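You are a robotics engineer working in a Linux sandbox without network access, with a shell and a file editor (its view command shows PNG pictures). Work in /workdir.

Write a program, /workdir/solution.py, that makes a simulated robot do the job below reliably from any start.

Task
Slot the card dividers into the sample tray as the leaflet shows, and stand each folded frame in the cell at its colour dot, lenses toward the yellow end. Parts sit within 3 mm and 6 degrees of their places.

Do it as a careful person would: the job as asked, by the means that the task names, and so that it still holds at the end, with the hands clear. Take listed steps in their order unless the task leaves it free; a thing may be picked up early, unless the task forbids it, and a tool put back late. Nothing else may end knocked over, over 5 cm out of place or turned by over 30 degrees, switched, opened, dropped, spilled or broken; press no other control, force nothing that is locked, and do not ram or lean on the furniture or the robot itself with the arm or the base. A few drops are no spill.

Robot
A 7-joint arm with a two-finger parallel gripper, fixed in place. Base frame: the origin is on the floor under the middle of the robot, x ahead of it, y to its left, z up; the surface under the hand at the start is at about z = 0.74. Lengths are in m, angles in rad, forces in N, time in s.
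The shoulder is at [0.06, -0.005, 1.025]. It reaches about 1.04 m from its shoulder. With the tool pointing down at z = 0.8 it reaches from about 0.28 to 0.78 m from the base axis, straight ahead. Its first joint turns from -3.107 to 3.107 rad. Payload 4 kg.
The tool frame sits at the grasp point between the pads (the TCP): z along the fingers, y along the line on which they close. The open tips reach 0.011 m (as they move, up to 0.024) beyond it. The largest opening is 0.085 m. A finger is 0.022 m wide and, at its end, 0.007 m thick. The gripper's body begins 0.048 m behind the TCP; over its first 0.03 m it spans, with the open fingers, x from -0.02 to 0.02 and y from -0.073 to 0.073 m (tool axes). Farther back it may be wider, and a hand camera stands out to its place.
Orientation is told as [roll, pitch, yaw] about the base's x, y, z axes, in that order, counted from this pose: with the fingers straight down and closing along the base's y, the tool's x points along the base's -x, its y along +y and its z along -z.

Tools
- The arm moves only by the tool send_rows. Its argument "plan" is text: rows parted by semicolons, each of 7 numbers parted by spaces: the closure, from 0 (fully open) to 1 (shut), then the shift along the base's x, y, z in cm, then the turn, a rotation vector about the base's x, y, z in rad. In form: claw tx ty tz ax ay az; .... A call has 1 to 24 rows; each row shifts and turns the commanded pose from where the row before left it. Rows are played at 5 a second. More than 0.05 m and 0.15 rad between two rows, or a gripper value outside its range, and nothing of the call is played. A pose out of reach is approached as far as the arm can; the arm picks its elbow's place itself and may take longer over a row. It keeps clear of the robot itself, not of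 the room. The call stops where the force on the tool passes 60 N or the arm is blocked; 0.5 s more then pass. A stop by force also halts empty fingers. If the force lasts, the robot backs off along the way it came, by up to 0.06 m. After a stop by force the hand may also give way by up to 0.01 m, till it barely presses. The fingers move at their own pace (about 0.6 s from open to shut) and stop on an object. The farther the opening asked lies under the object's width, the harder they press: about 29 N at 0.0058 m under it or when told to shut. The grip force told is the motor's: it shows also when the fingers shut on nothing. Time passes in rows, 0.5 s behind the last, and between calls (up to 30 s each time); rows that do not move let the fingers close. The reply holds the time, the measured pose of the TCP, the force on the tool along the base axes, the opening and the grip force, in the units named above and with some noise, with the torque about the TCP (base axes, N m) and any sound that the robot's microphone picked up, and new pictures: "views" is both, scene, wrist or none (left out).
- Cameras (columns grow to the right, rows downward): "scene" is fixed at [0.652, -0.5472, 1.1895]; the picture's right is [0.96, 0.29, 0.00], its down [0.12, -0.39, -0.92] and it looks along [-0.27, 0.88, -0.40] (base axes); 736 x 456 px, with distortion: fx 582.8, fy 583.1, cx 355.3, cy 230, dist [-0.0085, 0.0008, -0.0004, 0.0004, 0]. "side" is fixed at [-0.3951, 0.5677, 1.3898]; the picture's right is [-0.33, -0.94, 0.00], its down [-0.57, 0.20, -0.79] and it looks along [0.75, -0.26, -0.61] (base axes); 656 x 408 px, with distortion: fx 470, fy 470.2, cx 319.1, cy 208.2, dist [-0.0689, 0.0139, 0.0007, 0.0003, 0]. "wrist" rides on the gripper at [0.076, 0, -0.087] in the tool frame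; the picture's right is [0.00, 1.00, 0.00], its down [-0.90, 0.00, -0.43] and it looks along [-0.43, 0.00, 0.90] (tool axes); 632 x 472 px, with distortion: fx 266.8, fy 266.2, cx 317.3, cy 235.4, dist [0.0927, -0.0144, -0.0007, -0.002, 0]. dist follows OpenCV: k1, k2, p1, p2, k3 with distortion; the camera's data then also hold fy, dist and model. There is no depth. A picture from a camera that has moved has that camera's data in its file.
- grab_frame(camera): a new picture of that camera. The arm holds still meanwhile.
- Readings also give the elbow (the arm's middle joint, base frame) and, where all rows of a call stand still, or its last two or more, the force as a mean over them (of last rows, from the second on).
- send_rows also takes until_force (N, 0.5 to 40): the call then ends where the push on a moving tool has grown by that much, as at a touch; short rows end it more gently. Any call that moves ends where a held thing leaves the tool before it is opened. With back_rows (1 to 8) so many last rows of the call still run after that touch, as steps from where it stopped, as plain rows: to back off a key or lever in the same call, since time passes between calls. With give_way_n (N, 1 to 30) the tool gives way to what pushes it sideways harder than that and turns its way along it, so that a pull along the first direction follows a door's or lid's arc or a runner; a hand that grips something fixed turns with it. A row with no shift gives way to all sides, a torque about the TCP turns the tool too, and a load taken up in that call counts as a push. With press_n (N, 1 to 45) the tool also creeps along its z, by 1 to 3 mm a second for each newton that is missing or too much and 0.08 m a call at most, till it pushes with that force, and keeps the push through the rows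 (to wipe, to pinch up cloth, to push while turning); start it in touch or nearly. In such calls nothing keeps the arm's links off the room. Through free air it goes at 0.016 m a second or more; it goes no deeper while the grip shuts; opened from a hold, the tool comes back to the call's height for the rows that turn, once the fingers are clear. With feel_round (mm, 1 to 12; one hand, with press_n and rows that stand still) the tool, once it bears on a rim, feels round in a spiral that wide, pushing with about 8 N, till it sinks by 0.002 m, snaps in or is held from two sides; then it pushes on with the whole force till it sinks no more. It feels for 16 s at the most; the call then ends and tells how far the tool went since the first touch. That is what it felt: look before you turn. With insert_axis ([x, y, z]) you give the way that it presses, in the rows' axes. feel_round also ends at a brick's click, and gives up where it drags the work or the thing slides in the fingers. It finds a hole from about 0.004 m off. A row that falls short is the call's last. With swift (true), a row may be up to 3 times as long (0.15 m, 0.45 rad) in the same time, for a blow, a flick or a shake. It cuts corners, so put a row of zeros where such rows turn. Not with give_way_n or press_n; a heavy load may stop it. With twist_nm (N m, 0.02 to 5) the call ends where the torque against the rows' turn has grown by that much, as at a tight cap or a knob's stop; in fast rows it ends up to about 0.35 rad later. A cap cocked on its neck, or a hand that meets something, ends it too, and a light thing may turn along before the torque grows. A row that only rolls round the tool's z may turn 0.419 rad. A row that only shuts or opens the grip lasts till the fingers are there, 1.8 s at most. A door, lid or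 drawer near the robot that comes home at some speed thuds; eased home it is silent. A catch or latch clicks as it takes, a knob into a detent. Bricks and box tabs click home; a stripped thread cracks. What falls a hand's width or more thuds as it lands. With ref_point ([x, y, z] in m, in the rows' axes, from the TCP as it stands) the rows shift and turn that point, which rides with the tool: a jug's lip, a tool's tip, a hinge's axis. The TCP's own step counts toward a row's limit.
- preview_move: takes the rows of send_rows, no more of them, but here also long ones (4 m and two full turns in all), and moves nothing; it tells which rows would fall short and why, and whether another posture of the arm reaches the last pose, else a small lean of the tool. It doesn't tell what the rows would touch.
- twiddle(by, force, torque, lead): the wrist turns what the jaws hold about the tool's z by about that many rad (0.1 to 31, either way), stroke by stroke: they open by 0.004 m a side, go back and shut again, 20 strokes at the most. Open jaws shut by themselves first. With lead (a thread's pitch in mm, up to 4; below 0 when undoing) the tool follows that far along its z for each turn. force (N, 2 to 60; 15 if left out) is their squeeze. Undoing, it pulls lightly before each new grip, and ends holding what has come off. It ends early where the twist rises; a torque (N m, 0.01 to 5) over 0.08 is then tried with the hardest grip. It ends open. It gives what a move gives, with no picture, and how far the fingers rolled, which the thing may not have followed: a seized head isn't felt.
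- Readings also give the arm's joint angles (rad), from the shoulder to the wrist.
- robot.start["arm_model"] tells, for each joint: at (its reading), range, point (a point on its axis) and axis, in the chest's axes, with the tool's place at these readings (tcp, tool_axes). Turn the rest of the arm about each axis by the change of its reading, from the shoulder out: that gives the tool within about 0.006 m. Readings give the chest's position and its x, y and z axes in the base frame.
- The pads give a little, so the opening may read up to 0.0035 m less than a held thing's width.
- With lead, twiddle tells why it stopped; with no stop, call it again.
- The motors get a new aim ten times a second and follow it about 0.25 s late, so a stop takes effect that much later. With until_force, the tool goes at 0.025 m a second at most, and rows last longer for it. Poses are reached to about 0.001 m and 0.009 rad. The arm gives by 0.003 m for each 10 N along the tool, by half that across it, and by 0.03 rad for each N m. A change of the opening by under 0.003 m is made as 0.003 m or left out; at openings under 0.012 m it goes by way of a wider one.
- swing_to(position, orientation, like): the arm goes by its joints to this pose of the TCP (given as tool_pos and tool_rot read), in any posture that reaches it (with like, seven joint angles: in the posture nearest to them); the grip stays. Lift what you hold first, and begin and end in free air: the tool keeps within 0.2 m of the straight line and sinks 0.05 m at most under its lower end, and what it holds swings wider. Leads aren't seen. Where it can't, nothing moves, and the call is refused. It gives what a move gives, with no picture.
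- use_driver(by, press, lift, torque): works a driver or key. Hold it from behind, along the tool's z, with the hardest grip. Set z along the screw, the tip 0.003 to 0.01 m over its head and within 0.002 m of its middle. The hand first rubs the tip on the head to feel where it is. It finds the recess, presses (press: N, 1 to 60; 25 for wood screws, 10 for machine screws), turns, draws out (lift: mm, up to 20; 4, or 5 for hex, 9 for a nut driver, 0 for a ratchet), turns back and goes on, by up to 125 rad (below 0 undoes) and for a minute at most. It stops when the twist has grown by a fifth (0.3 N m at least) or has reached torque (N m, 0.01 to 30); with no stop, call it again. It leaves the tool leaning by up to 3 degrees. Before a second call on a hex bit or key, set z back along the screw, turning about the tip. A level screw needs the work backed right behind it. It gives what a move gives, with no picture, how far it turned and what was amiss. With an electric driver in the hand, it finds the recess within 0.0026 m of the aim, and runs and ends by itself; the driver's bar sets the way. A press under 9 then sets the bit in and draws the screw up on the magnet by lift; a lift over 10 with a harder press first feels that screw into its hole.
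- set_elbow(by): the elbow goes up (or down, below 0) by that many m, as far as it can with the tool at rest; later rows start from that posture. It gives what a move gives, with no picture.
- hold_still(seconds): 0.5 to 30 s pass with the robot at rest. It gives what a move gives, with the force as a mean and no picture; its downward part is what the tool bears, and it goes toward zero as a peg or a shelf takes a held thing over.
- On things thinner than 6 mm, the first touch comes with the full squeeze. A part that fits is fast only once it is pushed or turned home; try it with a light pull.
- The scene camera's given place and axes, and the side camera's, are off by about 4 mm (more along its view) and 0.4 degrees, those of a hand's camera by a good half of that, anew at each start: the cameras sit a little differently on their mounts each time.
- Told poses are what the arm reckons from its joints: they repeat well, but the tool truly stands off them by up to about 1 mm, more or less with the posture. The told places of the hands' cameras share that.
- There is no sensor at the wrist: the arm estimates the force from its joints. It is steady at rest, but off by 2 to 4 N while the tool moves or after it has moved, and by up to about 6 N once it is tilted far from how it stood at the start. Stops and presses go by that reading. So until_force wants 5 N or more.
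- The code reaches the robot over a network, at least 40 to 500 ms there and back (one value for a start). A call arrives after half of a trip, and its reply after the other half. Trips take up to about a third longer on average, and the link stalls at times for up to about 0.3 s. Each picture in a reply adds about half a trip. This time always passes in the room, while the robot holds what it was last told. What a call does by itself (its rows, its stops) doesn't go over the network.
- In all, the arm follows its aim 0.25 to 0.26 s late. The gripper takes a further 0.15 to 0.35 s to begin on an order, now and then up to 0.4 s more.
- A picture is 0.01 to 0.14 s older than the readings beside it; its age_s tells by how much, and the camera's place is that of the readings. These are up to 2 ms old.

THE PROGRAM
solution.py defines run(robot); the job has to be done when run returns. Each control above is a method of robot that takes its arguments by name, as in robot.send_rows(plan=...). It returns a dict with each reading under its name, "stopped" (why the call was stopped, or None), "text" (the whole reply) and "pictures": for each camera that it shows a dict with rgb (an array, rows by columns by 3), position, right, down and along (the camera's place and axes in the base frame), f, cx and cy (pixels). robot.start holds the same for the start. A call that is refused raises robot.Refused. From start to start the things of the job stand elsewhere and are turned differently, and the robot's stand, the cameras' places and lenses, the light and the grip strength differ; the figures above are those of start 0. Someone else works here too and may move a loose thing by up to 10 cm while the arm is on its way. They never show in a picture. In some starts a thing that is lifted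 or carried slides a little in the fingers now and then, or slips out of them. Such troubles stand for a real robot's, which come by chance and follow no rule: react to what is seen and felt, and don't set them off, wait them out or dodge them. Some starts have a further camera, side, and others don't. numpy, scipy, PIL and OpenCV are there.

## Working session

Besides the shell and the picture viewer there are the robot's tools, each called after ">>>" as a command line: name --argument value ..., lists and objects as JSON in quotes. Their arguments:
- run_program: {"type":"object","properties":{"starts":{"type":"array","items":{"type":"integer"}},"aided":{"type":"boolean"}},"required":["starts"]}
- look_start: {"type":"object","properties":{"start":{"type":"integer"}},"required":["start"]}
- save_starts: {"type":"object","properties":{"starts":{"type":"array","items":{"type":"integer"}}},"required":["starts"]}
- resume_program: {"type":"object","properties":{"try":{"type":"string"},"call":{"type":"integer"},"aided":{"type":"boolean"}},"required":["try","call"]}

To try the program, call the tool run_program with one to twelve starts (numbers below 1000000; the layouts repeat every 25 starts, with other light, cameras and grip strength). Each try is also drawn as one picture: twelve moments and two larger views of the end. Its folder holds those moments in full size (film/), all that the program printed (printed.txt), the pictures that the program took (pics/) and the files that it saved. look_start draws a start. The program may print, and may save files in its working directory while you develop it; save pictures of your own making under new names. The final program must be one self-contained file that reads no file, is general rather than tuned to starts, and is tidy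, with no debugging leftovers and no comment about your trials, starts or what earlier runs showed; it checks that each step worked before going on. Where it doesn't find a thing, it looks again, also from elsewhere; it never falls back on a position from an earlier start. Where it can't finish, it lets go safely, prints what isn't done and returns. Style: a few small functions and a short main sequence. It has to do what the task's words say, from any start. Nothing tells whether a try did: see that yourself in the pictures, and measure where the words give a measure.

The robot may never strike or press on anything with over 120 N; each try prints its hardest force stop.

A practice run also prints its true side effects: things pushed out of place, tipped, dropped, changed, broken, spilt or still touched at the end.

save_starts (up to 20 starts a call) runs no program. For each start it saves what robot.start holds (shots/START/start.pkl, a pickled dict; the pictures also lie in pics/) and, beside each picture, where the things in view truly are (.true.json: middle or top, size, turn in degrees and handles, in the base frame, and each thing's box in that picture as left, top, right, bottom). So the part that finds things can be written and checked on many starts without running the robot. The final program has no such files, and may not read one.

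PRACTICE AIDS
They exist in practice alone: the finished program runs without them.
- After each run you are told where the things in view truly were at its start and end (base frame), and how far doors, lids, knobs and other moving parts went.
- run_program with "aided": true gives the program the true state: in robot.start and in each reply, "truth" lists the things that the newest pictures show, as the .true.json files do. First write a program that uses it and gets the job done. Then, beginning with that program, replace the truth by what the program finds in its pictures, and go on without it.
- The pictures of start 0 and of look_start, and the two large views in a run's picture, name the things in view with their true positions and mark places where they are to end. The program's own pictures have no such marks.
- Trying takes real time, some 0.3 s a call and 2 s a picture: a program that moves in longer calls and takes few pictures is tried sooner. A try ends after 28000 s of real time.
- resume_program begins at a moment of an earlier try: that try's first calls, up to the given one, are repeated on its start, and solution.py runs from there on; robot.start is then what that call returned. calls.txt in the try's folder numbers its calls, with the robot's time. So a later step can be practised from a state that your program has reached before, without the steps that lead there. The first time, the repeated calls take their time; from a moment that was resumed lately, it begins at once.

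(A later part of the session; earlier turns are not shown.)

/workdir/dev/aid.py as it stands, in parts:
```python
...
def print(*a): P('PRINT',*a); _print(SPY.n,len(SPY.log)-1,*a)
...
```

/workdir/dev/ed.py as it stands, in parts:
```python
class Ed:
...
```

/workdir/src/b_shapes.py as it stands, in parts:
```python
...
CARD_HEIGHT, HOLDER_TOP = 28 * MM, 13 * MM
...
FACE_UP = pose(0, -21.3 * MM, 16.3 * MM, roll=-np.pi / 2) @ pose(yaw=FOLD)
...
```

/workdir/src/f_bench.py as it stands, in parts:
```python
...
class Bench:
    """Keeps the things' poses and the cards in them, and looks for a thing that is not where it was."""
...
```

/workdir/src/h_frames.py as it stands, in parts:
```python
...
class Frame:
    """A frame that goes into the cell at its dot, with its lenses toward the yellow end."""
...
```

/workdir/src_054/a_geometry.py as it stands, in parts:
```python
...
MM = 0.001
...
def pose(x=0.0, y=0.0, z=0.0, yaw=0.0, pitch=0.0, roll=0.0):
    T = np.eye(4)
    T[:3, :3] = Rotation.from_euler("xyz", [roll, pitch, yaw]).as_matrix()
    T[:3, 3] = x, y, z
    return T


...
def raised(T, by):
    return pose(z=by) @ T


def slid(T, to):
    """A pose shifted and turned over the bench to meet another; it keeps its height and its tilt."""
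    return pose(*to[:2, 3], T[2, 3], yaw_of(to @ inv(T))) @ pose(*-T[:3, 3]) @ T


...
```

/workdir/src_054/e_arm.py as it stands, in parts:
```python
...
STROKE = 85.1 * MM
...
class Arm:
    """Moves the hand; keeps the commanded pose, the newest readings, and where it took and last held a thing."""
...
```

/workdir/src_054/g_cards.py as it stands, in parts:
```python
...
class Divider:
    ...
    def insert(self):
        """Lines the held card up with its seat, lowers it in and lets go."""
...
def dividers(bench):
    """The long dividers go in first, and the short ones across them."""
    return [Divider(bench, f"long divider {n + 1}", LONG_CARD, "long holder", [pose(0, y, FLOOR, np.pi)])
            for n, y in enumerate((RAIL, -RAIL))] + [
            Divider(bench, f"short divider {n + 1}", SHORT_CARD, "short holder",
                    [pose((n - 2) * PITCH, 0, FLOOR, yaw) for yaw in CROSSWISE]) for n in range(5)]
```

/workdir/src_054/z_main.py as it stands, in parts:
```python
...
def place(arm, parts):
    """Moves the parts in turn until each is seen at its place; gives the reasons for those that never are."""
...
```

```bash
cd /workdir && cat src/b_shapes.py src/f_bench.py src/z_main.py src/a_geometry.py
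```

```text
# ---------------------------------------------------------------- shapes (sizes in mm)

BENCH = (70, 145, 105)
PAINT = {  # colour of the top and of the sides
    "wall": ((95, 90, 85), (35, 32, 30)), "yellow": ((250, 210, 85), (170, 120, 25)),
    "felt": ((215, 205, 190),) * 2, "label": ((245, 240, 230),) * 2,
    "card": ((215, 160, 85), (115, 75, 28)), "holder": ((140, 133, 130), (55, 60, 58)),
    "tin": ((215, 115, 55), (150, 70, 25)), "lens": ((88, 92, 80),) * 2, "finger": ((35, 35, 33),) * 2}
FRAME_COLOURS = {"black": (35, 40, 38), "red": (150, 35, 30), "brown": (115, 65, 35),
                 "blue": (35, 55, 130), "pink": (215, 140, 150), "green": (35, 85, 50)}
DOT_COLOURS = {"black": (95, 90, 88), "red": (225, 95, 85), "brown": (155, 110, 85),
               "blue": (110, 135, 200), "pink": (245, 180, 195), "green": (115, 180, 115)}
PITCH = 49.7 * MM       # from cell to cell
RAIL = 74.3 * MM        # from the tray's middle to a long divider
FLOOR = 4 * MM          # of the tray, and of the holders' slots
CARD_HEIGHT, HOLDER_TOP = 28 * MM, 13 * MM
LONG_SLOTS, SHORT_SLOTS = np.array([19, -19]) * MM, np.array([72, 36, 0, -36, -72]) * MM    # in the holders
TIP = 24.2 * MM         # of nearly shut fingers, below the TCP
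FOLD = np.radians(8)    # of a frame's outer temple


def contrast(colours, step, lightness):
    """How far colours go along a step in colour, with that much weight on lightness."""
    weight = step - (1 - lightness) * step.mean(-1, keepdims=True)
    return (colours * weight).sum(-1) / ((step * weight).sum(-1) + 1e-9)


def box(x0, x1, y0, y1, z0, z1, paint):
    return np.array([x0, y0, z0]) * MM, np.array([x1, y1, z1]) * MM, paint


def box_edges(boxes, spacing):
    """Points along the edges of boxes, and the edges' directions."""
    points, directions = [], []
    for low, high, _ in boxes:
        for axis in np.flatnonzero(high - low > 1.5 * MM):
            n = int((high - low)[axis] / spacing) + 1
            for corner in ((0, 0), (0, 1), (1, 0), (1, 1)):
                share = np.insert(np.tile(np.array(corner, float), (n, 1)), axis, (np.arange(n) + 0.5) / n, 1)
                points.append(low + share * (high - low))
                directions.append(np.tile(np.eye(3)[axis], (n, 1)))
    return np.vstack(points), np.vstack(directions)


class Solid:
    """A thing made of painted boxes, with round dots on it."""
    lightness = 0.15    # counts little on its edges, as shadows lie beside them

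    def __init__(self, boxes, dots=(), spacing=4 * MM):
        self.boxes, self.dots = boxes, np.reshape(dots, (-1, 3))
        self.points, self.directions = box_edges(boxes, spacing)

    def outline(self, view, T, scene):
        """Edge points in sight (own frame), the way across each (base frame) and the step in colour."""
        rays = apply(T, self.points) - view.eye
        across = unit(np.cross(rays, self.directions @ T[:3, :3].T))
        probes = [cast(view, unit(rays) + across * px / view.focal, [(self, T), *scene])
                  for px in (-2, -0.3, 0.3, 2)]
        (_, far_a), (depth_a, a), (depth_b, b), (_, far_b) = probes
        keep = (abs(np.minimum(depth_a, depth_b) - norm(rays, axis=1)) < 2 * MM) & (norm(b - a, axis=1) > 70)
        keep &= (abs(contrast(np.array([far_a - a, far_b - b]), b - a, self.lightness)) < 0.4).all(0)
        ring = np.array([[np.cos(t), np.sin(t), 0] for t in np.arange(12) * np.pi / 6])
        rims = (self.dots[:, None] + 6 * MM * ring).reshape(-1, 3)
        outward = np.tile(ring, (len(self.dots), 1)) @ T[:3, :3].T
        sight = apply(T, rims) - view.eye
        clear = cast(view, unit(sight), scene)[0] > norm(sight, axis=1)
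        tangent = np.cross(T[:3, 2], outward)
        return (np.vstack([self.points[keep], rims[clear]]),
                np.vstack([across[keep], unit(np.cross(tangent, -sight))[clear]]),
                np.vstack([(b - a)[keep], np.full((clear.sum(), 3), 90.0)]))


class Card(Solid):
    """A divider: its x runs along it, and its z from its foot to its top edge."""

    def __init__(self, half, notches):
        super().__init__([box(-half, half, -1, 1, 0, 28, "card")], spacing=2 * MM)
        self.half, self.notches = half * MM, np.array(notches)


class Wire:
    """A spectacle frame, made of tubes. Its x runs along it, and its lenses face -y."""
    boxes = ()

    def __init__(self, colour, lightness, lines):
        self.colour, self.lightness = np.array(colour, float), lightness
        self.points = np.vstack([(p[1:] + p[:-1]) / 2 for p, _ in lines])
        self.directions = np.vstack([unit(p[1:] - p[:-1]) for p, _ in lines])
        self.radii = np.vstack([np.tile(r, (len(p) - 1, 1)) for p, r in lines])

    def outline(self, view, T, scene):
        sight = apply(inv(T), view.eye) - self.points
        across = np.cross(sight, self.directions)
        slanted = np.tile(norm(across, axis=1) > 0.2 * norm(sight, axis=1), 2)
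        across = unit(across)
        half = norm(across * self.radii, axis=1, keepdims=True)
        points = np.vstack([self.points + half * across, self.points - half * across])
        outward = np.vstack([across, -across]) @ T[:3, :3].T
        rays = apply(T, points) - view.eye
        beside = unit(rays) + outward * 2 / view.focal
        depth, behind = cast(view, beside, [(LENSES, T), *scene])
        keep = slanted & (depth > norm(rays, axis=1) - 4 * MM) & ~self.covers(view, T, beside)
        step = behind - self.colour
        step -= step.mean(1, keepdims=True) * (behind == PAINT["lens"][0]).all(1, keepdims=True)    # by hue alone
        keep &= norm(step, axis=1) > 30
        return points[keep], outward[keep], step[keep]

    def covers(self, view, T, rays):
        """Which of the rays from the camera meet a tube."""
        rays, centres = unit(rays @ T[:3, :3]), self.points - apply(inv(T), view.eye)
        miss = centres[None] - (rays @ centres.T)[..., None] * rays[:, None]
        return (norm(miss / self.radii, axis=2) < 1).any(1)


def tube(corners, radii):
    """A line of even short steps through the corners, with the tube's radii along x, y and z."""
    corners = np.array(corners, float)
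    along = np.r_[0, np.cumsum(norm(np.diff(corners, axis=0), axis=1))]
    at = np.linspace(0, along[-1], int(along[-1] / 2) + 2)
    return np.stack([np.interp(at, along, c) for c in corners.T], 1) * MM, np.array(radii) * MM


def frame_lines():
    lines = [tube([(-8, -4.5, 30.4), (0, -5.5, 30.4), (8, -4.5, 30.4)], (1.7, 2.4, 1.7))]
    rim = [(34.6 + sx * (14.3 + 0.9 * sz) + 11.6 * np.cos(t), 21.3 + sz * 7.5 + 11.6 * np.sin(t))
           for k, (sx, sz) in enumerate(((1, 1), (-1, 1), (-1, -1), (1, -1)))
           for t in (k + np.linspace(0, 1, 5)) * np.pi / 2]
    for side, fold in ((1, FOLD), (-1, 0)):
        temple = [(side * (67.5 - s * np.cos(fold)), 5.5 + s * np.sin(fold), z)
                  for s, z in ((0, 32.1), (84, 32), (100, 24.8), (122, 3.7))]
        lines += [tube([(side * x, -3.9 - x / 36 + x * x / 670, z) for x, z in rim + rim[:1]], (2.1, 2.4, 2.1)),
                  tube(temple, (2.3, 1.45, 2.3)),
                  tube([(side * 60, -0.1, 32), (side * 66.4, 0.9, 32)], (2, 2.2, 2.5)),
                  tube([(side * 66.4, 0, 32), (side * 66.4, 6, 32)], (2, 2, 2.5))]
    return lines


def tip_depth(opening):
    """How far the fingertips lie below the TCP."""
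    return np.sqrt((57.5 * MM) ** 2 - (opening / 2 - 5.5 * MM) ** 2) - 33 * MM


def pads(opening):
    """The two finger pads in the hand frame."""
    half, tip = opening / MM / 2, tip_depth(opening) / MM
    return Solid([box(-11, 11, y, y + 7, -tip, 37 - tip, "finger") for y in (half, -half - 7)], spacing=1.5 * MM)


TRAY = Solid([box(-148, 148, -85, 85, 0, 4, "felt"), box(-159.6, -147.7, -102.8, 89.2, 0, 20, "yellow"),
              box(148, 152, -103, 89, 0, 20, "wall"), box(-148, 148, 85, 89, 0, 20, "wall"),
              box(-148, 148, -103, -85, 0, 20, "wall"), box(-143.8, 143.8, -101.6, -86.2, 20, 20.1, "label")],
             [((i - 2.5) * PITCH, -93.9 * MM, 20.1 * MM) for i in range(6)])
GUIDES = Solid([box(x, x + 8, y, y + 11, 4, 20, "wall") for x in (-148, 140) for y in (-80, 69)])   # in the tray
LENSES = Solid([box(x - 24, x + 24, -2.6, -2.4, 4.3, 38.3, "lens") for x in (-34.6, 34.6)])
FOOTPRINT = Solid([box(-65, 65, -25, 25, 0, 5, "lens")])     # of a fallen frame
BULK = Solid([box(-68, 68, -8, 20, 0, 43, "lens")])          # of a frame
LONG_CARD = Card(147, [(n * PITCH, 0, 21 * MM) for n in range(-2, 3)])
SHORT_CARD = Card(84, [(x, 0, 7 * MM) for x in (-RAIL, RAIL)])
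LONG_HOLDER = Solid([box(-158, 158, -30, 30, 0, 13, "holder")])
SHORT_HOLDER = Solid([box(-95, 95, -85, 85, 0, 13, "holder")])
TIN = Solid([box(-26, 26, -26, 26, 0, 18, "tin")])
FRAMES = {name: Wire(colour, {"green": 1.0, "pink": 0.0}.get(name, 0.15), frame_lines())
          for name, colour in FRAME_COLOURS.items()}
SHAPES = {"tray": TRAY, "long holder": LONG_HOLDER, "short holder": SHORT_HOLDER, "tin": TIN, **FRAMES}

CENTRE = pose(z=CARD_HEIGHT / 2)        # of a card
FOOT_UP = pose(z=CARD_HEIGHT, roll=np.pi)
MIDDLE = pose(0, 5 * MM, 32 * MM)       # between a frame's bridge and its outer temple
STANDING = pose()
FACE_DOWN = pose(0, 21.3 * MM, 6.6 * MM, roll=np.pi / 2)
FACE_UP = pose(0, -21.3 * MM, 16.3 * MM, roll=-np.pi / 2) @ pose(yaw=FOLD)
FALLEN = FACE_DOWN, FACE_UP
TOPPLED = pose(0, -27 * MM) @ FACE_DOWN     # from where it stood


def lenses_up(T):
    return T[2, 1] < -0.65


def other_face(T):
    """The pose of a fallen frame that has the same outline from above, but lies on its other face."""
    now, then = FALLEN[::-1] if lenses_up(T) else FALLEN
    return T @ inv(now) @ FLIPS[1] @ then


def on_holder(T, holder):
    return (abs(inv(holder) @ T)[:2, 3] < SHORT_HOLDER.boxes[0][1][:2]).all()


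# ---------------------------------------------------------------- where things are

NUDGES = [pose(x * MM, y * MM) for x, y in ((0, 0), (0, 12), (0, -12), (12, 0), (-12, 0))]

# Where a frame may land off the bench: on what, how far along that, and at what height standing and lying.
PERCHES = [("short holder", 0, HOLDER_TOP, HOLDER_TOP)] + [
    ("tray", x * PITCH, FLOOR, FLOOR + CARD_HEIGHT) for x in (2, 0, -2)]


class Bench:
    """Keeps the things' poses and the cards in them, and looks for a thing that is not where it was."""

    def __init__(self, arm):
        self.arm, self.poses, self.headings, self.views, self.dots = arm, {}, {}, [], []
        self.searches = dict.fromkeys(SHAPES, 0)
        self.cards = {"tray": [], "long holder": [(LONG_CARD, pose(0, y, FLOOR)) for y in LONG_SLOTS],
                      "short holder": [(SHORT_CARD, pose(0, y, FLOOR)) for y in SHORT_SLOTS]}

    def scene(self, name):
        """A tray or holder with its cards."""
        T = self.locate(name)
        return [(SHAPES[name], T)] + [(card, T @ place) for card, place in self.cards[name]]

    def obstacles(self, views):
        """All that is known to stand on the bench; the tray and the holders are measured anew where they show."""
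        for name in self.cards:
            (shape, T), *cards = self.scene(name)
            found = best(fit(views, shape, T @ nudge, cards) for nudge in NUDGES)
            if found.share > 0.6 and found.count > 100:
                self.poses[name] = slid(T, found.pose)
        return [(GUIDES, self.locate("tray"))] + [part for name in self.cards for part in self.scene(name)] + [
            (BULK if name in FRAMES else SHAPES[name], T) for name, T in self.poses.items() if name not in self.cards]

    def survey(self, attempt):
        """Pictures of the whole bench from above the leaflet, from another side at each attempt."""
        arm, self.views = self.arm, []
        radius, turn = ((0.55, np.pi / 2), (0.6, -np.pi / 2), (0.55, 2.3))[attempt % 3]
        first, last = -0.7 - 0.6 * attempt, LEFTMOST
        if "tray" in self.poses:
            first, last = np.minimum(polar(self.poses["tray"])[0] + np.array([-1.25, 0.95]), LEFTMOST)
        arm.travel(from_polar(min(polar(arm.aim)[0], LEFTMOST), radius, SURVEY_HEIGHT, turn))
        for azimuth in np.linspace(first, last, int((last - first) / 0.33) + 2):
            arm.arc((azimuth, radius, SURVEY_HEIGHT, turn, 0, 0))
            self.views.append(arm.look())

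    def take_stock(self):
        """Spots the things whose poses are not known; a holder looks alike both ways round, and keeps its heading."""
        for name, T in spot(self.views).items():
            if "holder" in name and T[:3, 0] @ self.headings.setdefault(name, T[:3, 0]) < 0:
                T = T @ pose(yaw=np.pi)
            self.poses.setdefault(name, T)

    def locate(self, name):
        """A thing's pose; where it is not known, the whole bench is searched."""
        for attempt in range(3):
            if name not in self.poses and self.searches[name] < 6:
                self.searches[name] += 1
                self.survey(attempt)
                self.take_stock()
                if name in FRAMES and name not in self.poses:
                    self.seek_on_top(name)
        if name not in self.poses:
            raise Trouble(f"the {name}{' frame' * (name in FRAMES)} was not found")
        return self.poses[name]

    def seek_on_top(self, colour):
        """Looks for a frame that has fallen on the short holder, into a cell or on the dividers."""
        for name, x, floor, top in PERCHES:
            view = self.visit(name, self.easiest(name, [pose(x) @ flip @ pose(0.03, 0, 0.17) for flip in FLIPS]))
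            guesses = [(pose(x, 0, floor, -np.pi / 2), STANDING_ANYWHERE)]
            guesses += [(pose(x, 0, top) @ rest, LYING_ANYWHERE) for rest in FALLEN]
            guesses = [(self.poses[name] @ T, spread) for T, spread in guesses]
            found, T = max(((fit_frame(view, FRAMES[colour], T, self.scene(name), spread, 4000), T)
                            for T, spread in guesses), key=lambda option: option[0].share * option[0].count)
            if found.share > 0.45 and found.count > 120:
                self.poses[colour] = slid(T, found.pose)
                return

    def measure(self, name, view, others=()):
        """Fits a thing near its last pose; tells whether it is there, and else forgets that pose."""
        T = self.poses[name]
        if name in FRAMES:
            scene = [part for other in self.cards if other in self.poses for part in self.scene(other)]
            found = fit_frame(view, FRAMES[name], T, scene, leeway(T))
            if found.share < 0.42:
                T = T @ TOPPLED if upright(T) else other_face(T)
                found = fit_frame(view, FRAMES[name], T, scene, LYING)
        else:
            scene = [*self.scene(name)[1:], *others]
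            found = best([fit([view], SHAPES[name], T, scene), fit([view], SHAPES[name], T, scene, reaches=(3, 2, 2))])
        there = found.share > 0.42 and found.count > 30 and (name in FRAMES or found.ends > 0.3)
        if there:
            self.poses[name] = slid(T, found.pose)
        else:
            del self.poses[name]
        return there

    def visit(self, name, stance, held=None):
        """Takes the hand to a pose given in the tray's or a holder's frame, and measures that from there."""
        for _ in range(3):
            self.arm.travel(self.locate(name) @ stance)
            view = self.arm.look()
            if self.measure(name, view, [(held[0], view.hand @ held[1])] if held else []):
                return view
        raise Trouble(f"the {name} did not show where it was")

    def easiest(self, name, stances):
        return min(stances, key=lambda stance: effort(self.locate(name) @ stance))

    def get_ready(self):
        """Finds the tray, the camera's true mount and the colours of the dots."""
        arm, views = self.arm, []
        arm.unwind()
        self.poses.clear()
        azimuth, radius = polar(self.locate("tray"))[:2]
        for turn in (1.7, 0, -1.7):
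            arm.travel(from_polar(azimuth, min(radius, SAFE_RADIUS), TABLE + 0.2, turn))
            views.append(arm.look())
        mount, tray = calibrate(views, self.poses["tray"])
        if min(fit([view], TRAY, tray, reaches=(2,)).share for view in views) < 0.6:
            raise Trouble("the pictures of the tray do not agree")
        for view in self.views:
            view.camera = view.hand @ mount
        arm.mount, self.poses = mount, {"tray": slid(self.poses["tray"], tray)}
        self.take_stock()
        stances = [pose(*TRAY.dots.mean(0), yaw) @ pose(0.05, 0, 0.11) for yaw in CROSSWISE]
        self.dots = read_dots(self.visit("tray", self.easiest("tray", stances)), self.poses["tray"])


# ---------------------------------------------------------------- the job

def attempt(arm, step):
    """Runs a step; gives its result, or else backs off and gives what went wrong."""
    try:
        return step(), None
    except (Trouble, arm.robot.Refused) as trouble:
        with suppress(Trouble, arm.robot.Refused):
            arm.back_off()
        return None, str(trouble)


def place(arm, parts):
    """Moves the parts in turn until each is seen at its place; gives the reasons for those that never are."""
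    undone = dict.fromkeys(parts)
    for _ in range(6):
        for part in list(undone):
            undone[part] = attempt(arm, part.move)[1] or "it does not sit at its place"
            if attempt(arm, part.is_home)[0]:
                del undone[part]
    return undone


def run(robot):
    arm = Arm(robot)
    bench = Bench(arm)
    if all(attempt(arm, bench.get_ready)[1] for _ in range(3)):
        print("Not done: nothing is placed, as the tray was not made out.")
        return
    frames = [Frame(bench, colour, index) for index, colour in enumerate(bench.dots)]
    undone = {}
    for parts in [[divider] for divider in dividers(bench)] + [frames]:
        undone |= dict.fromkeys(parts, "it has to wait for a divider") if undone else place(arm, parts)
    if not undone:
        undone = place(arm, [frame for frame in frames if not attempt(arm, frame.is_home)[0]])
    attempt(arm, lambda: arm.lift(0.1))
    for part, reason in undone.items():
        print(f"Not done: {part.name}: {reason}.")
"""Slots the card dividers into the sample tray and stands each frame in the cell at its dot.

Things are found by fitting shape models to the wrist camera's pictures. Poses are 4 x 4
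matrices in the base frame. The "hand" frame is the tool frame with z up: the fingers close
along its y, and the camera sits on its -x side.
"""
from collections import namedtuple
from contextlib import suppress
from itertools import compress, product

import cv2
import numpy as np
from numpy.linalg import inv, norm
from scipy.optimize import linear_sum_assignment
from scipy.spatial import cKDTree
from scipy.spatial.transform import Rotation

MM = 0.001
TABLE = 0.74


class Trouble(Exception):
    """A step did not work."""


# ---------------------------------------------------------------- poses

def pose(x=0.0, y=0.0, z=0.0, yaw=0.0, pitch=0.0, roll=0.0):
    T = np.eye(4)
    T[:3, :3] = Rotation.from_euler("xyz", [roll, pitch, yaw]).as_matrix()
    T[:3, 3] = x, y, z
    return T


def step_pose(step):
    """The pose for a shift and a rotation vector."""
    T = np.eye(4)
    T[:3, :3] = Rotation.from_rotvec(step[3:]).as_matrix()
    T[:3, 3] = step[:3]
    return T


def pose_step(T):
    return np.r_[T[:3, 3], Rotation.from_matrix(T[:3, :3]).as_rotvec()]


def apply(T, points):
    return points @ T[:3, :3].T + T[:3, 3]


def unit(v):
    return v / (norm(v, axis=-1, keepdims=True) + 1e-12)


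def wrap(angle):
    return (angle + np.pi) % (2 * np.pi) - np.pi


def yaw_of(T):
    return np.arctan2(T[1, 0], T[0, 0])


def raised(T, by):
    return pose(z=by) @ T


def slid(T, to):
    """A pose shifted and turned over the bench to meet another; it keeps its height and its tilt."""
    return pose(*to[:2, 3], T[2, 3], yaw_of(to @ inv(T))) @ pose(*-T[:3, 3]) @ T


def upright(T):
    return T[2, 2] > 0.65


FLIPS = pose(), pose(yaw=np.pi)
CROSSWISE = np.pi / 2, -np.pi / 2
MOUNT = pose(-0.0757, 0, 0.0864, pitch=-0.4454) @ pose(yaw=np.pi / 2, roll=np.pi)
```

>>> resume_program --try "056_start326" --call 405 --aided true

```text
start 326: the program ran to its end; ended at 932 s after 60 calls; force stops 0; side effects: none; picture: runs/057_start326/film.png
truly, at the start (base frame, m): sample tray middle [0.499, 0.384, 0.75], turned -58.0 degrees; long card divider middle [0.298, 0.269, 0.758], turned -39.0 degrees; long card divider middle [0.322, 0.299, 0.758], turned -39.0 degrees; short card divider middle [0.215, 0.669, 0.758], turned 79.0 degrees; short card divider middle [0.25, 0.662, 0.758], turned 79.0 degrees; short card divider middle [0.285, 0.655, 0.758], turned 79.0 degrees; short card divider middle [0.32, 0.648, 0.758], turned 79.0 degrees; short card divider middle [0.356, 0.64, 0.758], turned 79.0 degrees; sample frame middle [0.713, 0.211, 0.761], turned -137.0 degrees; sample frame middle [0.533, 0.103, 0.761], turned 53.0 degrees; sample frame middle [0.823, 0.147, 0.761], turned 117.0 degrees; sample frame middle [0.767, 0.07, 0.761], turned -29.0 degrees; sample frame middle [0.687, 0.271, 0.761], turned 34.0 degrees; sample frame middle [0.619, 0.075, 0.761], turned -130.0 degrees; left temple middle [0.519, 0.109, 0.766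], turned to 8.0 degrees (shut 8.0, open 90.0); right temple middle [0.531, 0.109, 0.766], turned to 0.0 degrees (shut 0.0, open 90.0)
truly, at the end (base frame, m): sample tray middle [0.5, 0.384, 0.75], turned -58.0 degrees; long card divider middle [0.57, 0.424, 0.758], turned -58.0 degrees; long card divider middle [0.444, 0.346, 0.758], turned -58.0 degrees; short card divider middle [0.559, 0.301, 0.758], turned 32.0 degrees; short card divider middle [0.533, 0.342, 0.758], turned 32.0 degrees; short card divider middle [0.506, 0.385, 0.758], turned 32.0 degrees; short card divider middle [0.481, 0.427, 0.758], turned 32.0 degrees; short card divider middle [0.455, 0.469, 0.758], turned 32.0 degrees; sample frame middle [0.437, 0.497, 0.765], turned -148.0 degrees; sample frame middle [0.271, 0.649, 0.769], turned 144.0 degrees; sample frame middle [0.491, 0.413, 0.765], turned -149.0 degrees; sample frame middle [0.516, 0.371, 0.765], turned -148.0 degrees; sample frame middle [0.542, 0.328, 0.765], turned -148.0 degrees; sample frame middle [0.569, 0.285, 0.765], turned -146.0 degrees; right temple middle [0.266, 0.647, 0.763], turned to 0.1 degrees (shut 0.0, open 90.0); left temple middle [0.273, 0.643, 0.755], turned to 8.0 degrees (shut 8.0, open 90.0)
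truly, parts that move: left temple turns from 8 (shut) to 90 (open) degrees: 8 at the start, 8 to 8 on the way, 8 at the end; right temple turns from 0 (shut) to 90 (open) degrees: 0 at the start, 0 to 0.5 on the way, 0.1 at the end; right temple turns from 0 (shut) to 90 (open) degrees: 0 at the start, 0 to 0 on the way, 0 at the end; right temple turns from 0 (shut) to 90 (open) degrees: 0 at the start, 0 to 0 on the way, 0 at the end
5 0 0 0 refit [-0.01  0.    0.23  0.04  0.31  0.  ] False tips in frame [-35.7  -5.7  23.5]
13 2 -1 0 refit [ 0.24 -0.03 -0.    0.    0.02  0.  ] False tips in frame [-35.3  -6.4  24.9]
20 4 -2 0 refit [ 0.04 -0.01  0.26 -0.01 -0.04  0.  ] False tips in frame [-36.7  -5.9  24.4]
29 6 -3 0 refit [ 0.27 -0.04 -0.32 -0.01 -0.07  0.  ] False tips in frame [-37.4  -5.7  24.6]
36 8 1 0 refit [ 0.03 -0.    0.16  0.    0.02  0.  ] False tips in frame [-33.9  -6.3  24.9]
43 10 0 -3 refit [ 0.11 -0.01  0.05  0.01  0.09  0.  ] False tips in frame [-35.2   0.6  18.8]
50 12 0 -6 refit [ 0.05 -0.01 -0.31  0.01  0.04  0.  ] False tips in frame [-34.9   1.   15.6]
58 14 -1 -3 refit [-0.24  0.03  0.02  0.01  0.04  0.  ] False tips in frame [-35.    1.1  17.7]
TILTED sample frame [0.271, 0.649, 0.769] 144.0 90 [0.753, 0.785]
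again [] dots False pics 16 calls 60 time 931.3
```

```bash
cd /workdir && ls runs/057_start326 runs/057_start326/pics | head -60 && cat dev/aid.py && sed -n 1,80p runs/057_start326/log.txt | cut -c1-220
```

```text
runs/057_start326:
calls.txt
film
film.png
log.pkl
log.txt
pics
printed.txt
solution.py

runs/057_start326/pics:
453_wrist.json
453_wrist.png
457_wrist.json
457_wrist.png
460_wrist.json
460_wrist.png
465_wrist.json
465_wrist.png
468_wrist.json
468_wrist.png
472_wrist.json
472_wrist.png
476_wrist.json
476_wrist.png
482_wrist.json
482_wrist.png
485_wrist.json
485_wrist.png
489_wrist.json
489_wrist.png
492_wrist.json
492_wrist.png
496_wrist.json
496_wrist.png
499_wrist.json
499_wrist.png
503_wrist.json
503_wrist.png
506_wrist.json
506_wrist.png
512_wrist.json
512_wrist.png
515_wrist.json
515_wrist.png

# ================= development harness
import pickle,sys,traceback
np.set_printoptions(suppress=True,linewidth=200,precision=2)
def show(T): return np.r_[T[:3,3]*1000,np.degrees(Rotation.from_matrix(T[:3,:3]).as_euler('xyz'))]
LOG=[]; SPY=None
def P(*a): LOG.append(' '.join(str(x) for x in (SPY.n,len(SPY.log)-1,*a)))
def stack(): return '/'.join(f.name for f in traceback.extract_stack() if f.name in WATCH)
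WATCH=set('survey locate get_ready visit take pinch insert inspect is_home in_hand carry stage set_down trim touch feel grip open_to lift travel back_off release shift recover find drag stand_up regrip turn_over'.split())
class Spy:
    def __init__(s,robot):
        s.r=robot; s.start=robot.start; s.Refused=robot.Refused; s.log=[]; s.truth={}; s.last=robot.start; s.note(robot.start); s.n=0; s.now=[]; s.moves=[]; s.parts=[]
    def note(s,r):
        for t in r.get('truth') or []:
            if 'centre' in t and 'size' in t:
                for k in list(s.truth):
                    if k[0]==t['name'] and norm(np.subtract(k[1],t['centre']))<.012: del s.truth[k]
                s.truth[(t['name'],tuple(t['centre']))]=t
    def get(s,n): return [t for t in s.truth.values() if t['name']==n]
    def grab_frame(s,**k):
        r=s.r.grab_frame(**k); s.note(r); s.n+=1; s.now=r.get('truth') or []
        p=dict(r['pictures'][k['camera']]); p['rgb']=cv2.imencode('.png',p['rgb'])[1]
        s.log.append(dict(tag=stack(),pic=p,width=s.last['grip_width'],truth=r.get('truth'),call=s.n,cam=k['camera']))
        return r
    def __getattr__(s,name):
        def f(**k):
            try: r=getattr(s.r,name)(**k); s.n+=1
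            except s.Refused as e: print('REFUSED',name,str(e)[:200]); raise
            if 'grip_width' in r:
                s.last=r; tag=stack()
                s.moves.append((s.n,tag,{k:r[k] for k in ('time_s','tool_pos','tool_rot','contact_force','grip_width','grasp_force','stopped','joint angles')}))
                if 'short' in r['text']: P(tag,'SHORT',r['text'][:330].replace('\n',' '),r['joint angles'])
                if r['stopped'] or tag.endswith('insert/feel') or tag.endswith('touch') or tag.endswith('shift') or tag.endswith('feel') or tag.endswith('grip/open_to') or 'sound' in r['text'] or 'thud' in r['text']:
                    P(tag,'z %.1f F %s w %.1f %s'%(1000*(r['tool_pos'][2]-TABLE),r['contact_force'],r['grip_width']*1000,str(r['stopped'])[:110]),r.get('sound',''))
            return r
        return f
def tpose(t):
    T=pose(*t['centre'][:2],TABLE,np.radians(t['yaw']))
    if t['name']=='sample tray': T=T@pose(.004,.007)
    if t['name']=='short divider holder': T=T@pose(yaw=np.pi/2)
    if 'card' in t['name']: T=raised(T,t['foot_top_z'][0]-TABLE)
    if t['name']=='sample frame':
        T=raised(T,t['foot_top_z'][0]-TABLE)
        if t['tilt']>80 and t['foot_top_z'][1]-t['foot_top_z'][0]<.016: T=T@FACE_DOWN
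    return T
NAMES={id(TRAY):('tray','sample tray'),id(LONG_CARD):('lcard','long card divider'),id(SHORT_CARD):('scard','short card divider'),id(LONG_HOLDER):('lhold','long divider holder'),id(SHORT_HOLDER):('shold','short divider holder'),**{id(w):(c,'sample frame') for c,w in FRAMES.items()}}
_fit=fit; _best=best; _ff=fit_frame; QUIET=[0]
def note(shape,T,f):
    nm,tn=NAMES.get(id(shape),('?','?'))
    c=[t for t in SPY.now if t['name']==tn]; e=''
    if c:
        t=min(c,key=lambda t:norm((tpose(t)-f.pose)[:3,3])); d=show(inv(f.pose)@tpose(t)); e='true %.1f %.1f %.1f yaw %.1f tilt %d'%(*d[:3],(d[5]+90)%180-90,t['tilt'])
        if 'card' in nm:
            C=f.pose@CENTRE; t=min(c,key=lambda t:norm(t['centre']-C[:3,3])); e='true %s yaw %.1f tilt %.0f/%d'%(apply(inv(C),np.array(t['centre']))/MM,(t['yaw']-np.degrees(yaw_of(C))+90)%180-90,np.degrees(np.arccos(min(1,C[2,2]))),t['tilt'])
    SPY.log[-1].setdefault('fits',[]).append((nm,T,f.pose,f.share,f.ends,f.count))
    P(stack(),nm,'%.2f %.2f %d'%f[1:],'d',show(inv(T)@f.pose),e)
def fit(views,shape,T,*a,**k):
    f=_fit(views,shape,T,*a,**k)
    if not QUIET[0] and not stack().endswith('locate'): note(shape,T,f)
    return f
def fit_frame(view,frame,T,*a):
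    QUIET[0]=1; f=_ff(view,frame,T,*a); QUIET[0]=0; note(frame,T,f); return f
_flc=fit_loose_card
def fit_loose_card(views,card,T,*a):
    SPY.log[-1]['loose']=(card is LONG_CARD,T,[([k for k,v in globals().items() if v is s and k.isupper()][0],Q) for s,Q in a[0]],a[1],dict(BENCH_.poses))
    QUIET[0]=1; f=_flc(views,card,T,*a); QUIET[0]=0; note(card,T,f)
    print('FOUND %.2f %d'%(f.share,f.count),show(inv(BENCH_.poses['tray'])@f.pose@CENTRE).round().astype(int),LOG[-1].split('true')[-1]); return f
def _log(cls,name,what):
    f=getattr(cls,name)
    def g(self,*a): print(name.upper(),what(self,*a)); return f(self,*a)
    setattr(cls,name,g)
_log(Stray,'take',lambda s,T,p:'x %.0f roll %.0f d %.0f'%(p.pose[0,3]/MM,np.degrees(p.roll),28*np.cos(p.roll)+(tip_depth(p.opening)-(inv(pose(roll=p.roll))@p.pose)[2,3])/MM)+str(polar(T@p.pose)))
_log(Stray,'shift',lambda s,p:('STAND' if len(p.hands)>2 else 'ALONG',round(p.opening/MM),bool(p.grazing),*[show(inv(BENCH_.poses['tray'])@h)[:3].round().astype(int).tolist() for h in (p.hands[0],p.hands[1])]))
_log(Divider,'turn_over',lambda s:'')
_print=print
def print(*a): P('PRINT',*a); _print(SPY.n,len(SPY.log)-1,*a)
_Bench=Bench.__init__
def _init(self,arm):
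    global BENCH_; BENCH_=self; _Bench(self,arm)
Bench.__init__=_init
_spot=spot
def spot(views):
    QUIET[0]=1; r=_spot(views); QUIET[0]=0; P('SPOT',{k:list(map(int,show(T))) for k,T in r.items()})
    if SPY.n>32 or len(r)<10: print('SEARCH',stack(),len(r),[k for k,T in r.items() if not upright(T)])
    return r
_ti=Trouble.__init__
def _tinit(self,m): _ti(self,m); print('TROUBLE',stack(),m)
Trouble.__init__=_tinit
def _wrap(cls):
    mv,ih=cls.move,cls.is_home
    def move(self): P('MOVE',self.name); SPY.parts.append(self.name); return mv(self)
    def is_home(self):
        r=ih(self); (print if getattr(self,'stray',None) and r else P)('HOME',self.name,r); return r
    cls.move,cls.is_home=move,is_home
_wrap(Divider); _wrap(Frame)
_stage=Frame.stage
def _st(self,*a): print('STAGE',self.name); return _stage(self,*a)
Frame.stage=_st
_run=run
def run(robot):
    global SPY; SPY=Spy(robot)
    try: _run(SPY)
    finally:
        for t in SPY.now:
            if t.get('tilt',0)>12: _print('TILTED',t['name'],t['centre'],t['yaw'],t['tilt'],t['foot_top_z'])
        _print("again",[n for i,n in enumerate(SPY.parts) if n in SPY.parts[:i]],"dots",getattr(BENCH_,"dots",0)==list(FRAMES),"pics",len(SPY.log),"calls",SPY.n,"time",SPY.last["time_s"])
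        open('log.txt','w').write('\n'.join(LOG)+'\n')
        pickle.dump(dict(log=SPY.log,truth=list(SPY.truth.values()),mount=BENCH_.arm.mount,moves=SPY.moves,start=SPY.start.get('truth'),poses=BENCH_.poses),open('log.pkl','wb'))
4 0  red 0.69 0.83 255 d [-0.04 -0.21  0.23  0.93  0.18  0.37] true 0.9 16.9 20.8 yaw -8.4 tilt 90
5 0 feel z 60.9 F [0.7, -1.2, -0.3] w 62.4 stopped in row 8: the force on the tool changed by as much as was asked; the commanded pose now lies on the ro 
5 0 PRINT 0 0 refit [-0.01  0.    0.23  0.04  0.31  0.  ] False tips in frame [-35.7  -5.7  23.5]
7 1  red 0.73 0.81 265 d [ 0.09 -0.38  0.44  0.92  0.14  0.37] true 0.7 17.1 20.4 yaw -8.4 tilt 90
12 2  red 0.74 0.81 268 d [ 0.19 -0.38 -0.    0.9  -0.11  0.41] true 0.5 17.1 20.4 yaw -8.4 tilt 90
13 2 feel z 61.5 F [-0.1, 0.0, -0.4] w 62.9 stopped in row 7: the force on the tool changed by as much as was asked; the commanded pose now lies on the ro 
13 2 PRINT -1 0 refit [ 0.24 -0.03 -0.    0.    0.02  0.  ] False tips in frame [-35.3  -6.4  24.9]
15 3  red 0.73 0.76 263 d [-0.62 -0.19  1.38  0.88 -0.36  0.34] true 0.8 17.0 21.2 yaw -8.3 tilt 90
19 4  red 0.75 0.79 273 d [ 0.04 -0.03  0.26  0.88 -0.17  0.37] true 0.7 16.7 21.0 yaw -8.4 tilt 90
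20 4 feel z 61.3 F [0.2, -0.3, -0.1] w 62.9 stopped in row 8: the force on the tool changed by as much as was asked; the commanded pose now lies on the ro 
20 4 PRINT -2 0 refit [ 0.04 -0.01  0.26 -0.01 -0.04  0.  ] False tips in frame [-36.7  -5.9  24.4]
22 5  red 0.73 0.90 265 d [-2.02 -0.1   2.77  1.04  1.72  0.36] true 0.4 17.1 20.6 yaw -8.4 tilt 90
28 6  red 0.72 0.87 262 d [ 0.2  -0.55 -0.32  0.92 -0.2   0.32] true 0.2 17.3 20.9 yaw -8.3 tilt 90
29 6 feel z 61.2 F [-0.2, -1.1, 1.2] w 62.9 stopped in row 8: the force on the tool changed by as much as was asked; the commanded pose now lies on the ro 
29 6 PRINT -3 0 refit [ 0.27 -0.04 -0.32 -0.01 -0.07  0.  ] False tips in frame [-37.4  -5.7  24.6]
31 7  red 0.73 0.82 266 d [-0.34 -0.31 -0.19  0.88 -0.06  0.36] true 1.0 17.0 20.3 yaw -8.4 tilt 90
35 8  red 0.73 0.84 265 d [-0.01 -0.3   0.16  0.9  -0.11  0.38] true 1.0 17.0 20.1 yaw -8.4 tilt 90
36 8 feel z 61.2 F [1.0, -1.0, 0.4] w 62.9 stopped in row 7: the force on the tool changed by as much as was asked; the commanded pose now lies on the ro 
36 8 PRINT 1 0 refit [ 0.03 -0.    0.16  0.    0.02  0.  ] False tips in frame [-33.9  -6.3  24.9]
38 9  red 0.75 0.86 272 d [-0.22 -0.45 -0.21  0.93 -0.17  0.36] true 1.1 17.1 20.3 yaw -8.4 tilt 90
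42 10  red 0.74 0.83 271 d [ 0.07 -0.25  0.05  0.93 -0.04  0.34] true 1.0 16.9 20.3 yaw -8.3 tilt 90
43 10 feel z 54.6 F [0.3, 0.3, 0.1] w 62.9 stopped in row 8: the force on the tool changed by as much as was asked; the commanded pose now lies on the ro 
43 10 PRINT 0 -3 refit [ 0.11 -0.01  0.05  0.01  0.09  0.  ] False tips in frame [-35.2   0.6  18.8]
45 11  red 0.72 0.80 262 d [-0.15 -0.13  3.21  0.92  0.09  0.3 ] true 0.8 16.8 20.7 yaw -8.3 tilt 90
49 12  red 0.73 0.90 272 d [ 0.02 -0.21 -0.31  0.86 -0.09  0.34] true 0.8 16.9 21.0 yaw -8.3 tilt 90
50 12 feel z 54.2 F [-1.0, -1.6, 2.4] w 62.9 stopped in row 8: the force on the tool changed by as much as was asked; the commanded pose now lies on the ro 
50 12 PRINT 0 -6 refit [ 0.05 -0.01 -0.31  0.01  0.04  0.  ] False tips in frame [-34.9   1.   15.6]
52 13  red 0.72 0.84 264 d [-0.06 -0.13  1.4   0.87 -0.39  0.28] true 1.1 16.8 21.0 yaw -8.3 tilt 90
57 14  red 0.74 0.90 273 d [-0.25 -0.05  0.02  0.93 -0.09  0.3 ] true 1.3 16.7 20.9 yaw -8.3 tilt 90
58 14 feel z 54.1 F [0.2, -0.6, 1.0] w 62.9 stopped in row 8: the force on the tool changed by as much as was asked; the commanded pose now lies on the ro 
58 14 PRINT -1 -3 refit [-0.24  0.03  0.02  0.01  0.04  0.  ] False tips in frame [-35.    1.1  17.7]
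60 15  red 0.72 0.89 263 d [ 0.76  0.04  1.38  0.91 -0.17  0.28] true 0.7 16.6 21.0 yaw -8.3 tilt 90
```

View /workdir/runs/057_start326/film.png

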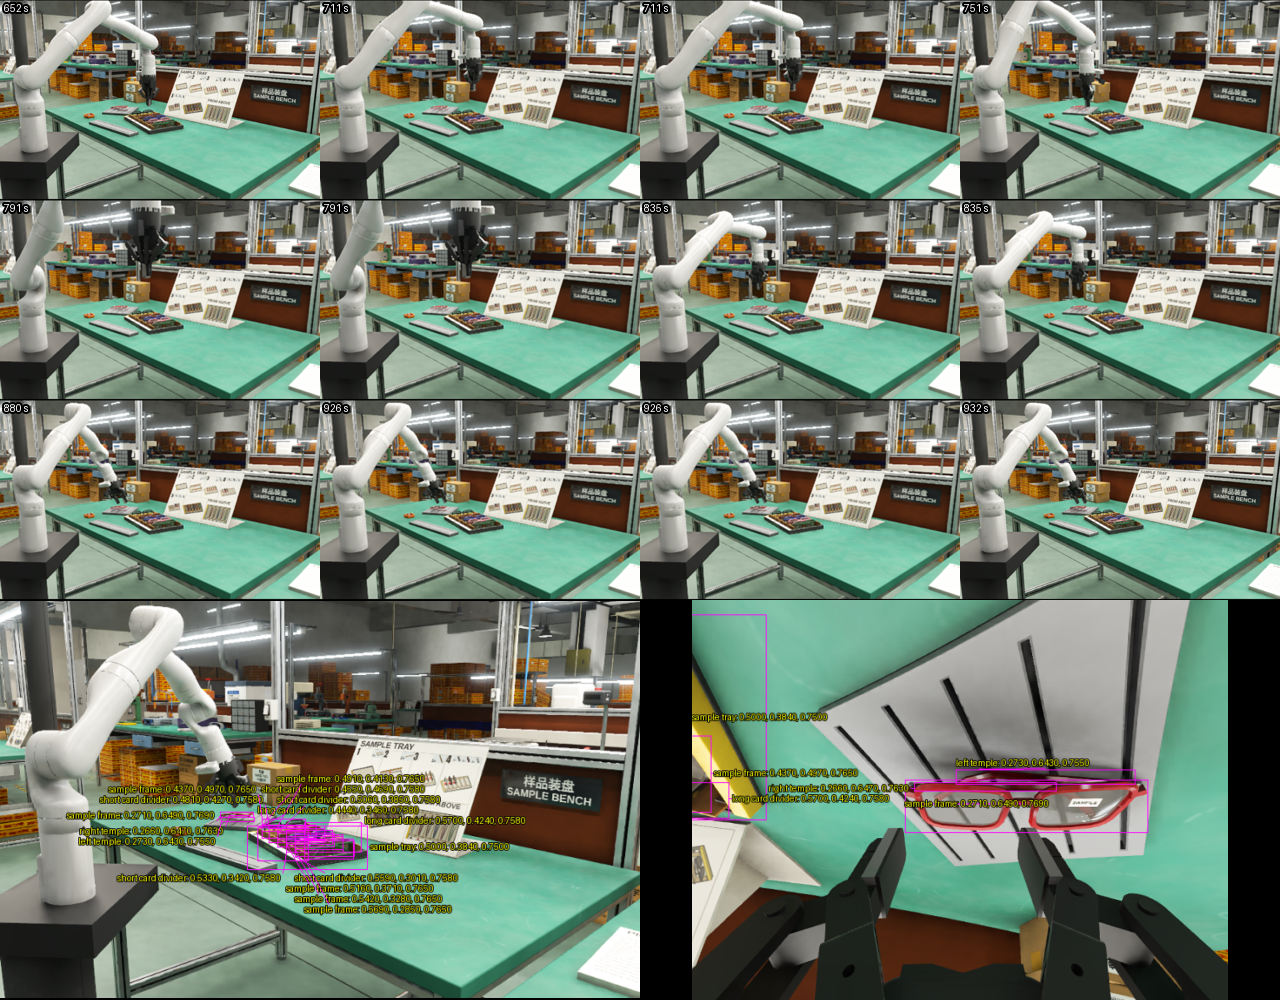

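```bash
cd /workdir && cat dev/ed.py && python3 - <<'E'
import sys; sys.path.insert(0,'dev')
from ed import Ed
with Ed('src/h_frames.py') as r:
    r('tips = pose(-34.6 * MM, 6 * MM, 20.5 * MM, -np.pi / 2, np.radians(66))','tips = pose(-35.3 * MM, 3.5 * MM, 18 * MM, np.radians(-96), np.radians(66))')
E
cat > dev/x_up.py <<'E'
def _run(robot):
    arm = Arm(robot); bench = Bench(arm); arm.mount=np.array([[-0.00030385596962004816, 0.9041283991051209, 0.42726074662103153, -0.07409217748575044], [0.999995687436243, 0.0015227918618517173, -0.0025112176053845767, 0.001722904776602295], [-0.002921092341204148, 0.42725814098336035, -0.9041249627031529, 0.08626229319241041], [0.0, 0.0, 0.0, 1.0]]); arm.claw = 1 - arm.width / STROKE
    bench.poses.update({k:np.array(v) for k,v in {'tray': [[0.5272218153286036, 0.8497276960542193, 0.0, 0.5082949099605928], [-0.8497276960542192, 0.5272218153286032, 0.0, 0.3849581000922734], [0.0, 0.0, 0.9999999999999993, 0.74], [0.0, 0.0, 0.0, 1.0]], 'long holder': [[0.7725260998515885, 0.6349830116216445, 0.0, 0.3093384738786483], [-0.6349830116216446, 0.7725260998515885, 0.0, 0.2835907196007151], [0.0, 0.0, 1.0, 0.74], [0.0, 0.0, 0.0, 1.0]], 'short holder': [[-0.1984623687889555, 0.9801085083676587, 0.0, 0.2865387132390423], [-0.9801085083676587, -0.19846236878895548, 0.0, 0.6543598746824908], [0.0, 0.0, 1.0, 0.74], [0.0, 0.0, 0.0, 1.0]]}.items()})
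    bench.cards = {"tray": [(d.card, d.seat) for d in dividers(bench)], "long holder": [], "short holder": []}
    T=np.array([[-0.8169232589624946, 0.11247391829012024, -0.5656730563413502, 0.2868867398147021], [0.5575411578224824, -0.0969891891281162, -0.8244640407720862, 0.6763819480602717], [-0.14759487220111273, -0.9889098618664582, 0.01652388583836552, 0.7695764143412839], [0.0, 0.0, 0.0, 1.0]]); bench.poses['red']=T=slid(raised(bench.poses['short holder'],HOLDER_TOP)@FACE_UP,T)
    print({p.name: r for p, r in place(arm, [Frame(bench,'red',1)]).items()})
E
python3 dev/build.py src/z_main.py dev/aid.py dev/x_up.py
```

```text
class Ed:
    def __init__(s,p): s.p='/workdir/'+p; s.s=open(s.p).read()
    def __enter__(s): return s
    def __exit__(s,t,*a):
        if t is None: open(s.p,'w').write(s.s)
    def __call__(s,a,b):
        assert s.s.count(a)==1,(a,s.s.count(a)); s.s=s.s.replace(a,b)
    def span(s,a,z,b):
        i=s.s.index(a); j=s.s.index(z,i) if z else len(s.s); s.s=s.s[:i]+b+s.s[j:]
```

>>> resume_program --try "056_start326" --call 405 --aided true

```text
start 326: the program ran to its end; ended at 923 s after 39 calls; force stops 0; side effects: none; picture: runs/058_start326/film.png
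truly, at the start (base frame, m): sample tray middle [0.499, 0.384, 0.75], turned -58.0 degrees; long card divider middle [0.298, 0.269, 0.758], turned -39.0 degrees; long card divider middle [0.322, 0.299, 0.758], turned -39.0 degrees; short card divider middle [0.215, 0.669, 0.758], turned 79.0 degrees; short card divider middle [0.25, 0.662, 0.758], turned 79.0 degrees; short card divider middle [0.285, 0.655, 0.758], turned 79.0 degrees; short card divider middle [0.32, 0.648, 0.758], turned 79.0 degrees; short card divider middle [0.356, 0.64, 0.758], turned 79.0 degrees; sample frame middle [0.713, 0.211, 0.761], turned -137.0 degrees; sample frame middle [0.533, 0.103, 0.761], turned 53.0 degrees; sample frame middle [0.823, 0.147, 0.761], turned 117.0 degrees; sample frame middle [0.767, 0.07, 0.761], turned -29.0 degrees; sample frame middle [0.687, 0.271, 0.761], turned 34.0 degrees; sample frame middle [0.619, 0.075, 0.761], turned -130.0 degrees; left temple middle [0.519, 0.109, 0.766], turned to 8.0 degrees (shut 8.0, open 90.0); right temple middle [0.531, 0.109, 0.766], turned to 0.0 degrees (shut 0.0, open 90.0)
truly, at the end (base frame, m): sample tray middle [0.5, 0.384, 0.75], turned -58.0 degrees; long card divider middle [0.57, 0.424, 0.758], turned -58.0 degrees; long card divider middle [0.444, 0.346, 0.758], turned -58.0 degrees; short card divider middle [0.559, 0.301, 0.758], turned 32.0 degrees; short card divider middle [0.533, 0.342, 0.758], turned 32.0 degrees; short card divider middle [0.506, 0.385, 0.758], turned 32.0 degrees; short card divider middle [0.481, 0.427, 0.758], turned 32.0 degrees; short card divider middle [0.455, 0.469, 0.758], turned 32.0 degrees; sample frame middle [0.437, 0.497, 0.765], turned -148.0 degrees;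 sample frame middle [0.464, 0.455, 0.765], turned -148.0 degrees; sample frame middle [0.491, 0.413, 0.765], turned -149.0 degrees; sample frame middle [0.516, 0.371, 0.765], turned -148.0 degrees; sample frame middle [0.542, 0.328, 0.765], turned -148.0 degrees; sample frame middle [0.569, 0.285, 0.765], turned -146.0 degrees; left temple middle [0.475, 0.444, 0.77], turned to 8.0 degrees (shut 8.0, open 90.0); right temple middle [0.49, 0.407, 0.77], turned to 0.0 degrees (shut 0.0, open 90.0)
truly, parts that move: left temple turns from 8 (shut) to 90 (open) degrees: 8 at the start, 8 to 8.1 on the way, 8 at the end; right temple turns from 0 (shut) to 90 (open) degrees: 0 at the start, 0 to 0.5 on the way, 0 at the end
11 1 STAGE red frame
39 6 {}
again [] dots False pics 7 calls 39 time 922.2
```

```bash
cd /workdir && cut -c1-200 runs/058_start326/log.txt
```

```text
0 -1 MOVE red frame
2 0 take red 0.83 0.92 228 d [-0.15 -0.4   0.15  1.12 -0.02  0.54] true 1.2 17.1 20.8 yaw -8.5 tilt 90
7 0 take/pinch/touch/feel z 55.6 F [-1.7, -1.1, 0.4] w 62.9 None 
8 0 take/pinch/touch z 52.3 F [0.0, -0.1, -0.4] w 62.9 None 
9 0 take/pinch/grip/open_to z 53.7 F [-0.1, -0.7, 2.9] w 55.6 None 
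11 1 take/in_hand red 0.70 0.83 248 d [ 1.63  0.32  4.69 -0.1  -4.43  1.51] true 1.5 19.0 20.9 yaw -9.6 tilt 90
11 1 PRINT STAGE red frame
14 2 stage/in_hand red 0.72 0.79 255 d [ 0.07  0.05  0.2  -0.58 -0.18 -0.09] true -1.8 2.1 -0.3 yaw -0.5 tilt 1
16 2 stage/set_down/feel z 33.4 F [-2.9, -0.4, 0.0] w 54.0 stopped in row 9: the force on the tool changed by as much as was asked; the commanded pose now lies on the ro 
21 3 take red 0.90 0.33 362 d [ -1.4  -10.99  -0.03  -0.1    0.04  13.06] true -0.7 -0.7 0.0 yaw 0.4 tilt 0
25 3 take/pinch/touch/feel z 63.9 F [-0.3, -1.2, 0.6] w 32.3 None 
26 3 take/pinch/touch z 60.2 F [-0.1, -0.2, 0.2] w 32.3 None 
27 3 take/pinch/grip/open_to z 60.6 F [-0.3, 0.0, 0.5] w 23.9 None 
29 4 take/in_hand red 0.91 0.50 325 d [-0.65  1.22  0.52 -0.62 -0.69 -0.14] true -0.7 -0.5 0.0 yaw 0.6 tilt 0
32 5 carry/visit tray 0.77 0.86 119 d [ 1.02 -1.33  0.37 -0.04  0.15 -0.04] true -0.6 0.8 -0.4 yaw 0.2 tilt 0
32 5 carry/visit tray 0.78 0.86 122 d [ 1.01 -1.34  0.34 -0.04  0.15 -0.02] true -0.6 0.8 -0.3 yaw 0.2 tilt 0
32 5 carry/in_hand red 0.90 0.67 322 d [ 0.58 -0.1  -0.52 -0.06 -0.32  0.07] true -0.8 -0.9 -0.3 yaw -0.3 tilt 1
34 5 carry/set_down/touch/feel z 53.5 F [-0.4, -0.6, -0.6] w 23.9 None 
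35 5 carry/set_down/touch z 51.6 F [-1.6, -1.3, 2.1] w 23.7 None 
39 6 is_home/is_home/visit tray 0.95 0.90 337 d [-0.99  1.31  0.65 -0.06  0.    0.01] true 0.4 -0.5 -0.7 yaw 0.2 tilt 0
39 6 is_home/is_home/visit tray 0.95 0.90 337 d [-0.99  1.31  0.65 -0.06  0.    0.01] true 0.4 -0.5 -0.7 yaw 0.2 tilt 0
39 6 is_home/is_home red 0.83 0.41 391 d [-0.67  0.26  0.38 -0.06 -0.01 -0.06] true 1.4 -0.3 -0.4 yaw 0.3 tilt 0
39 6 HOME red frame True
39 6 PRINT {}
```

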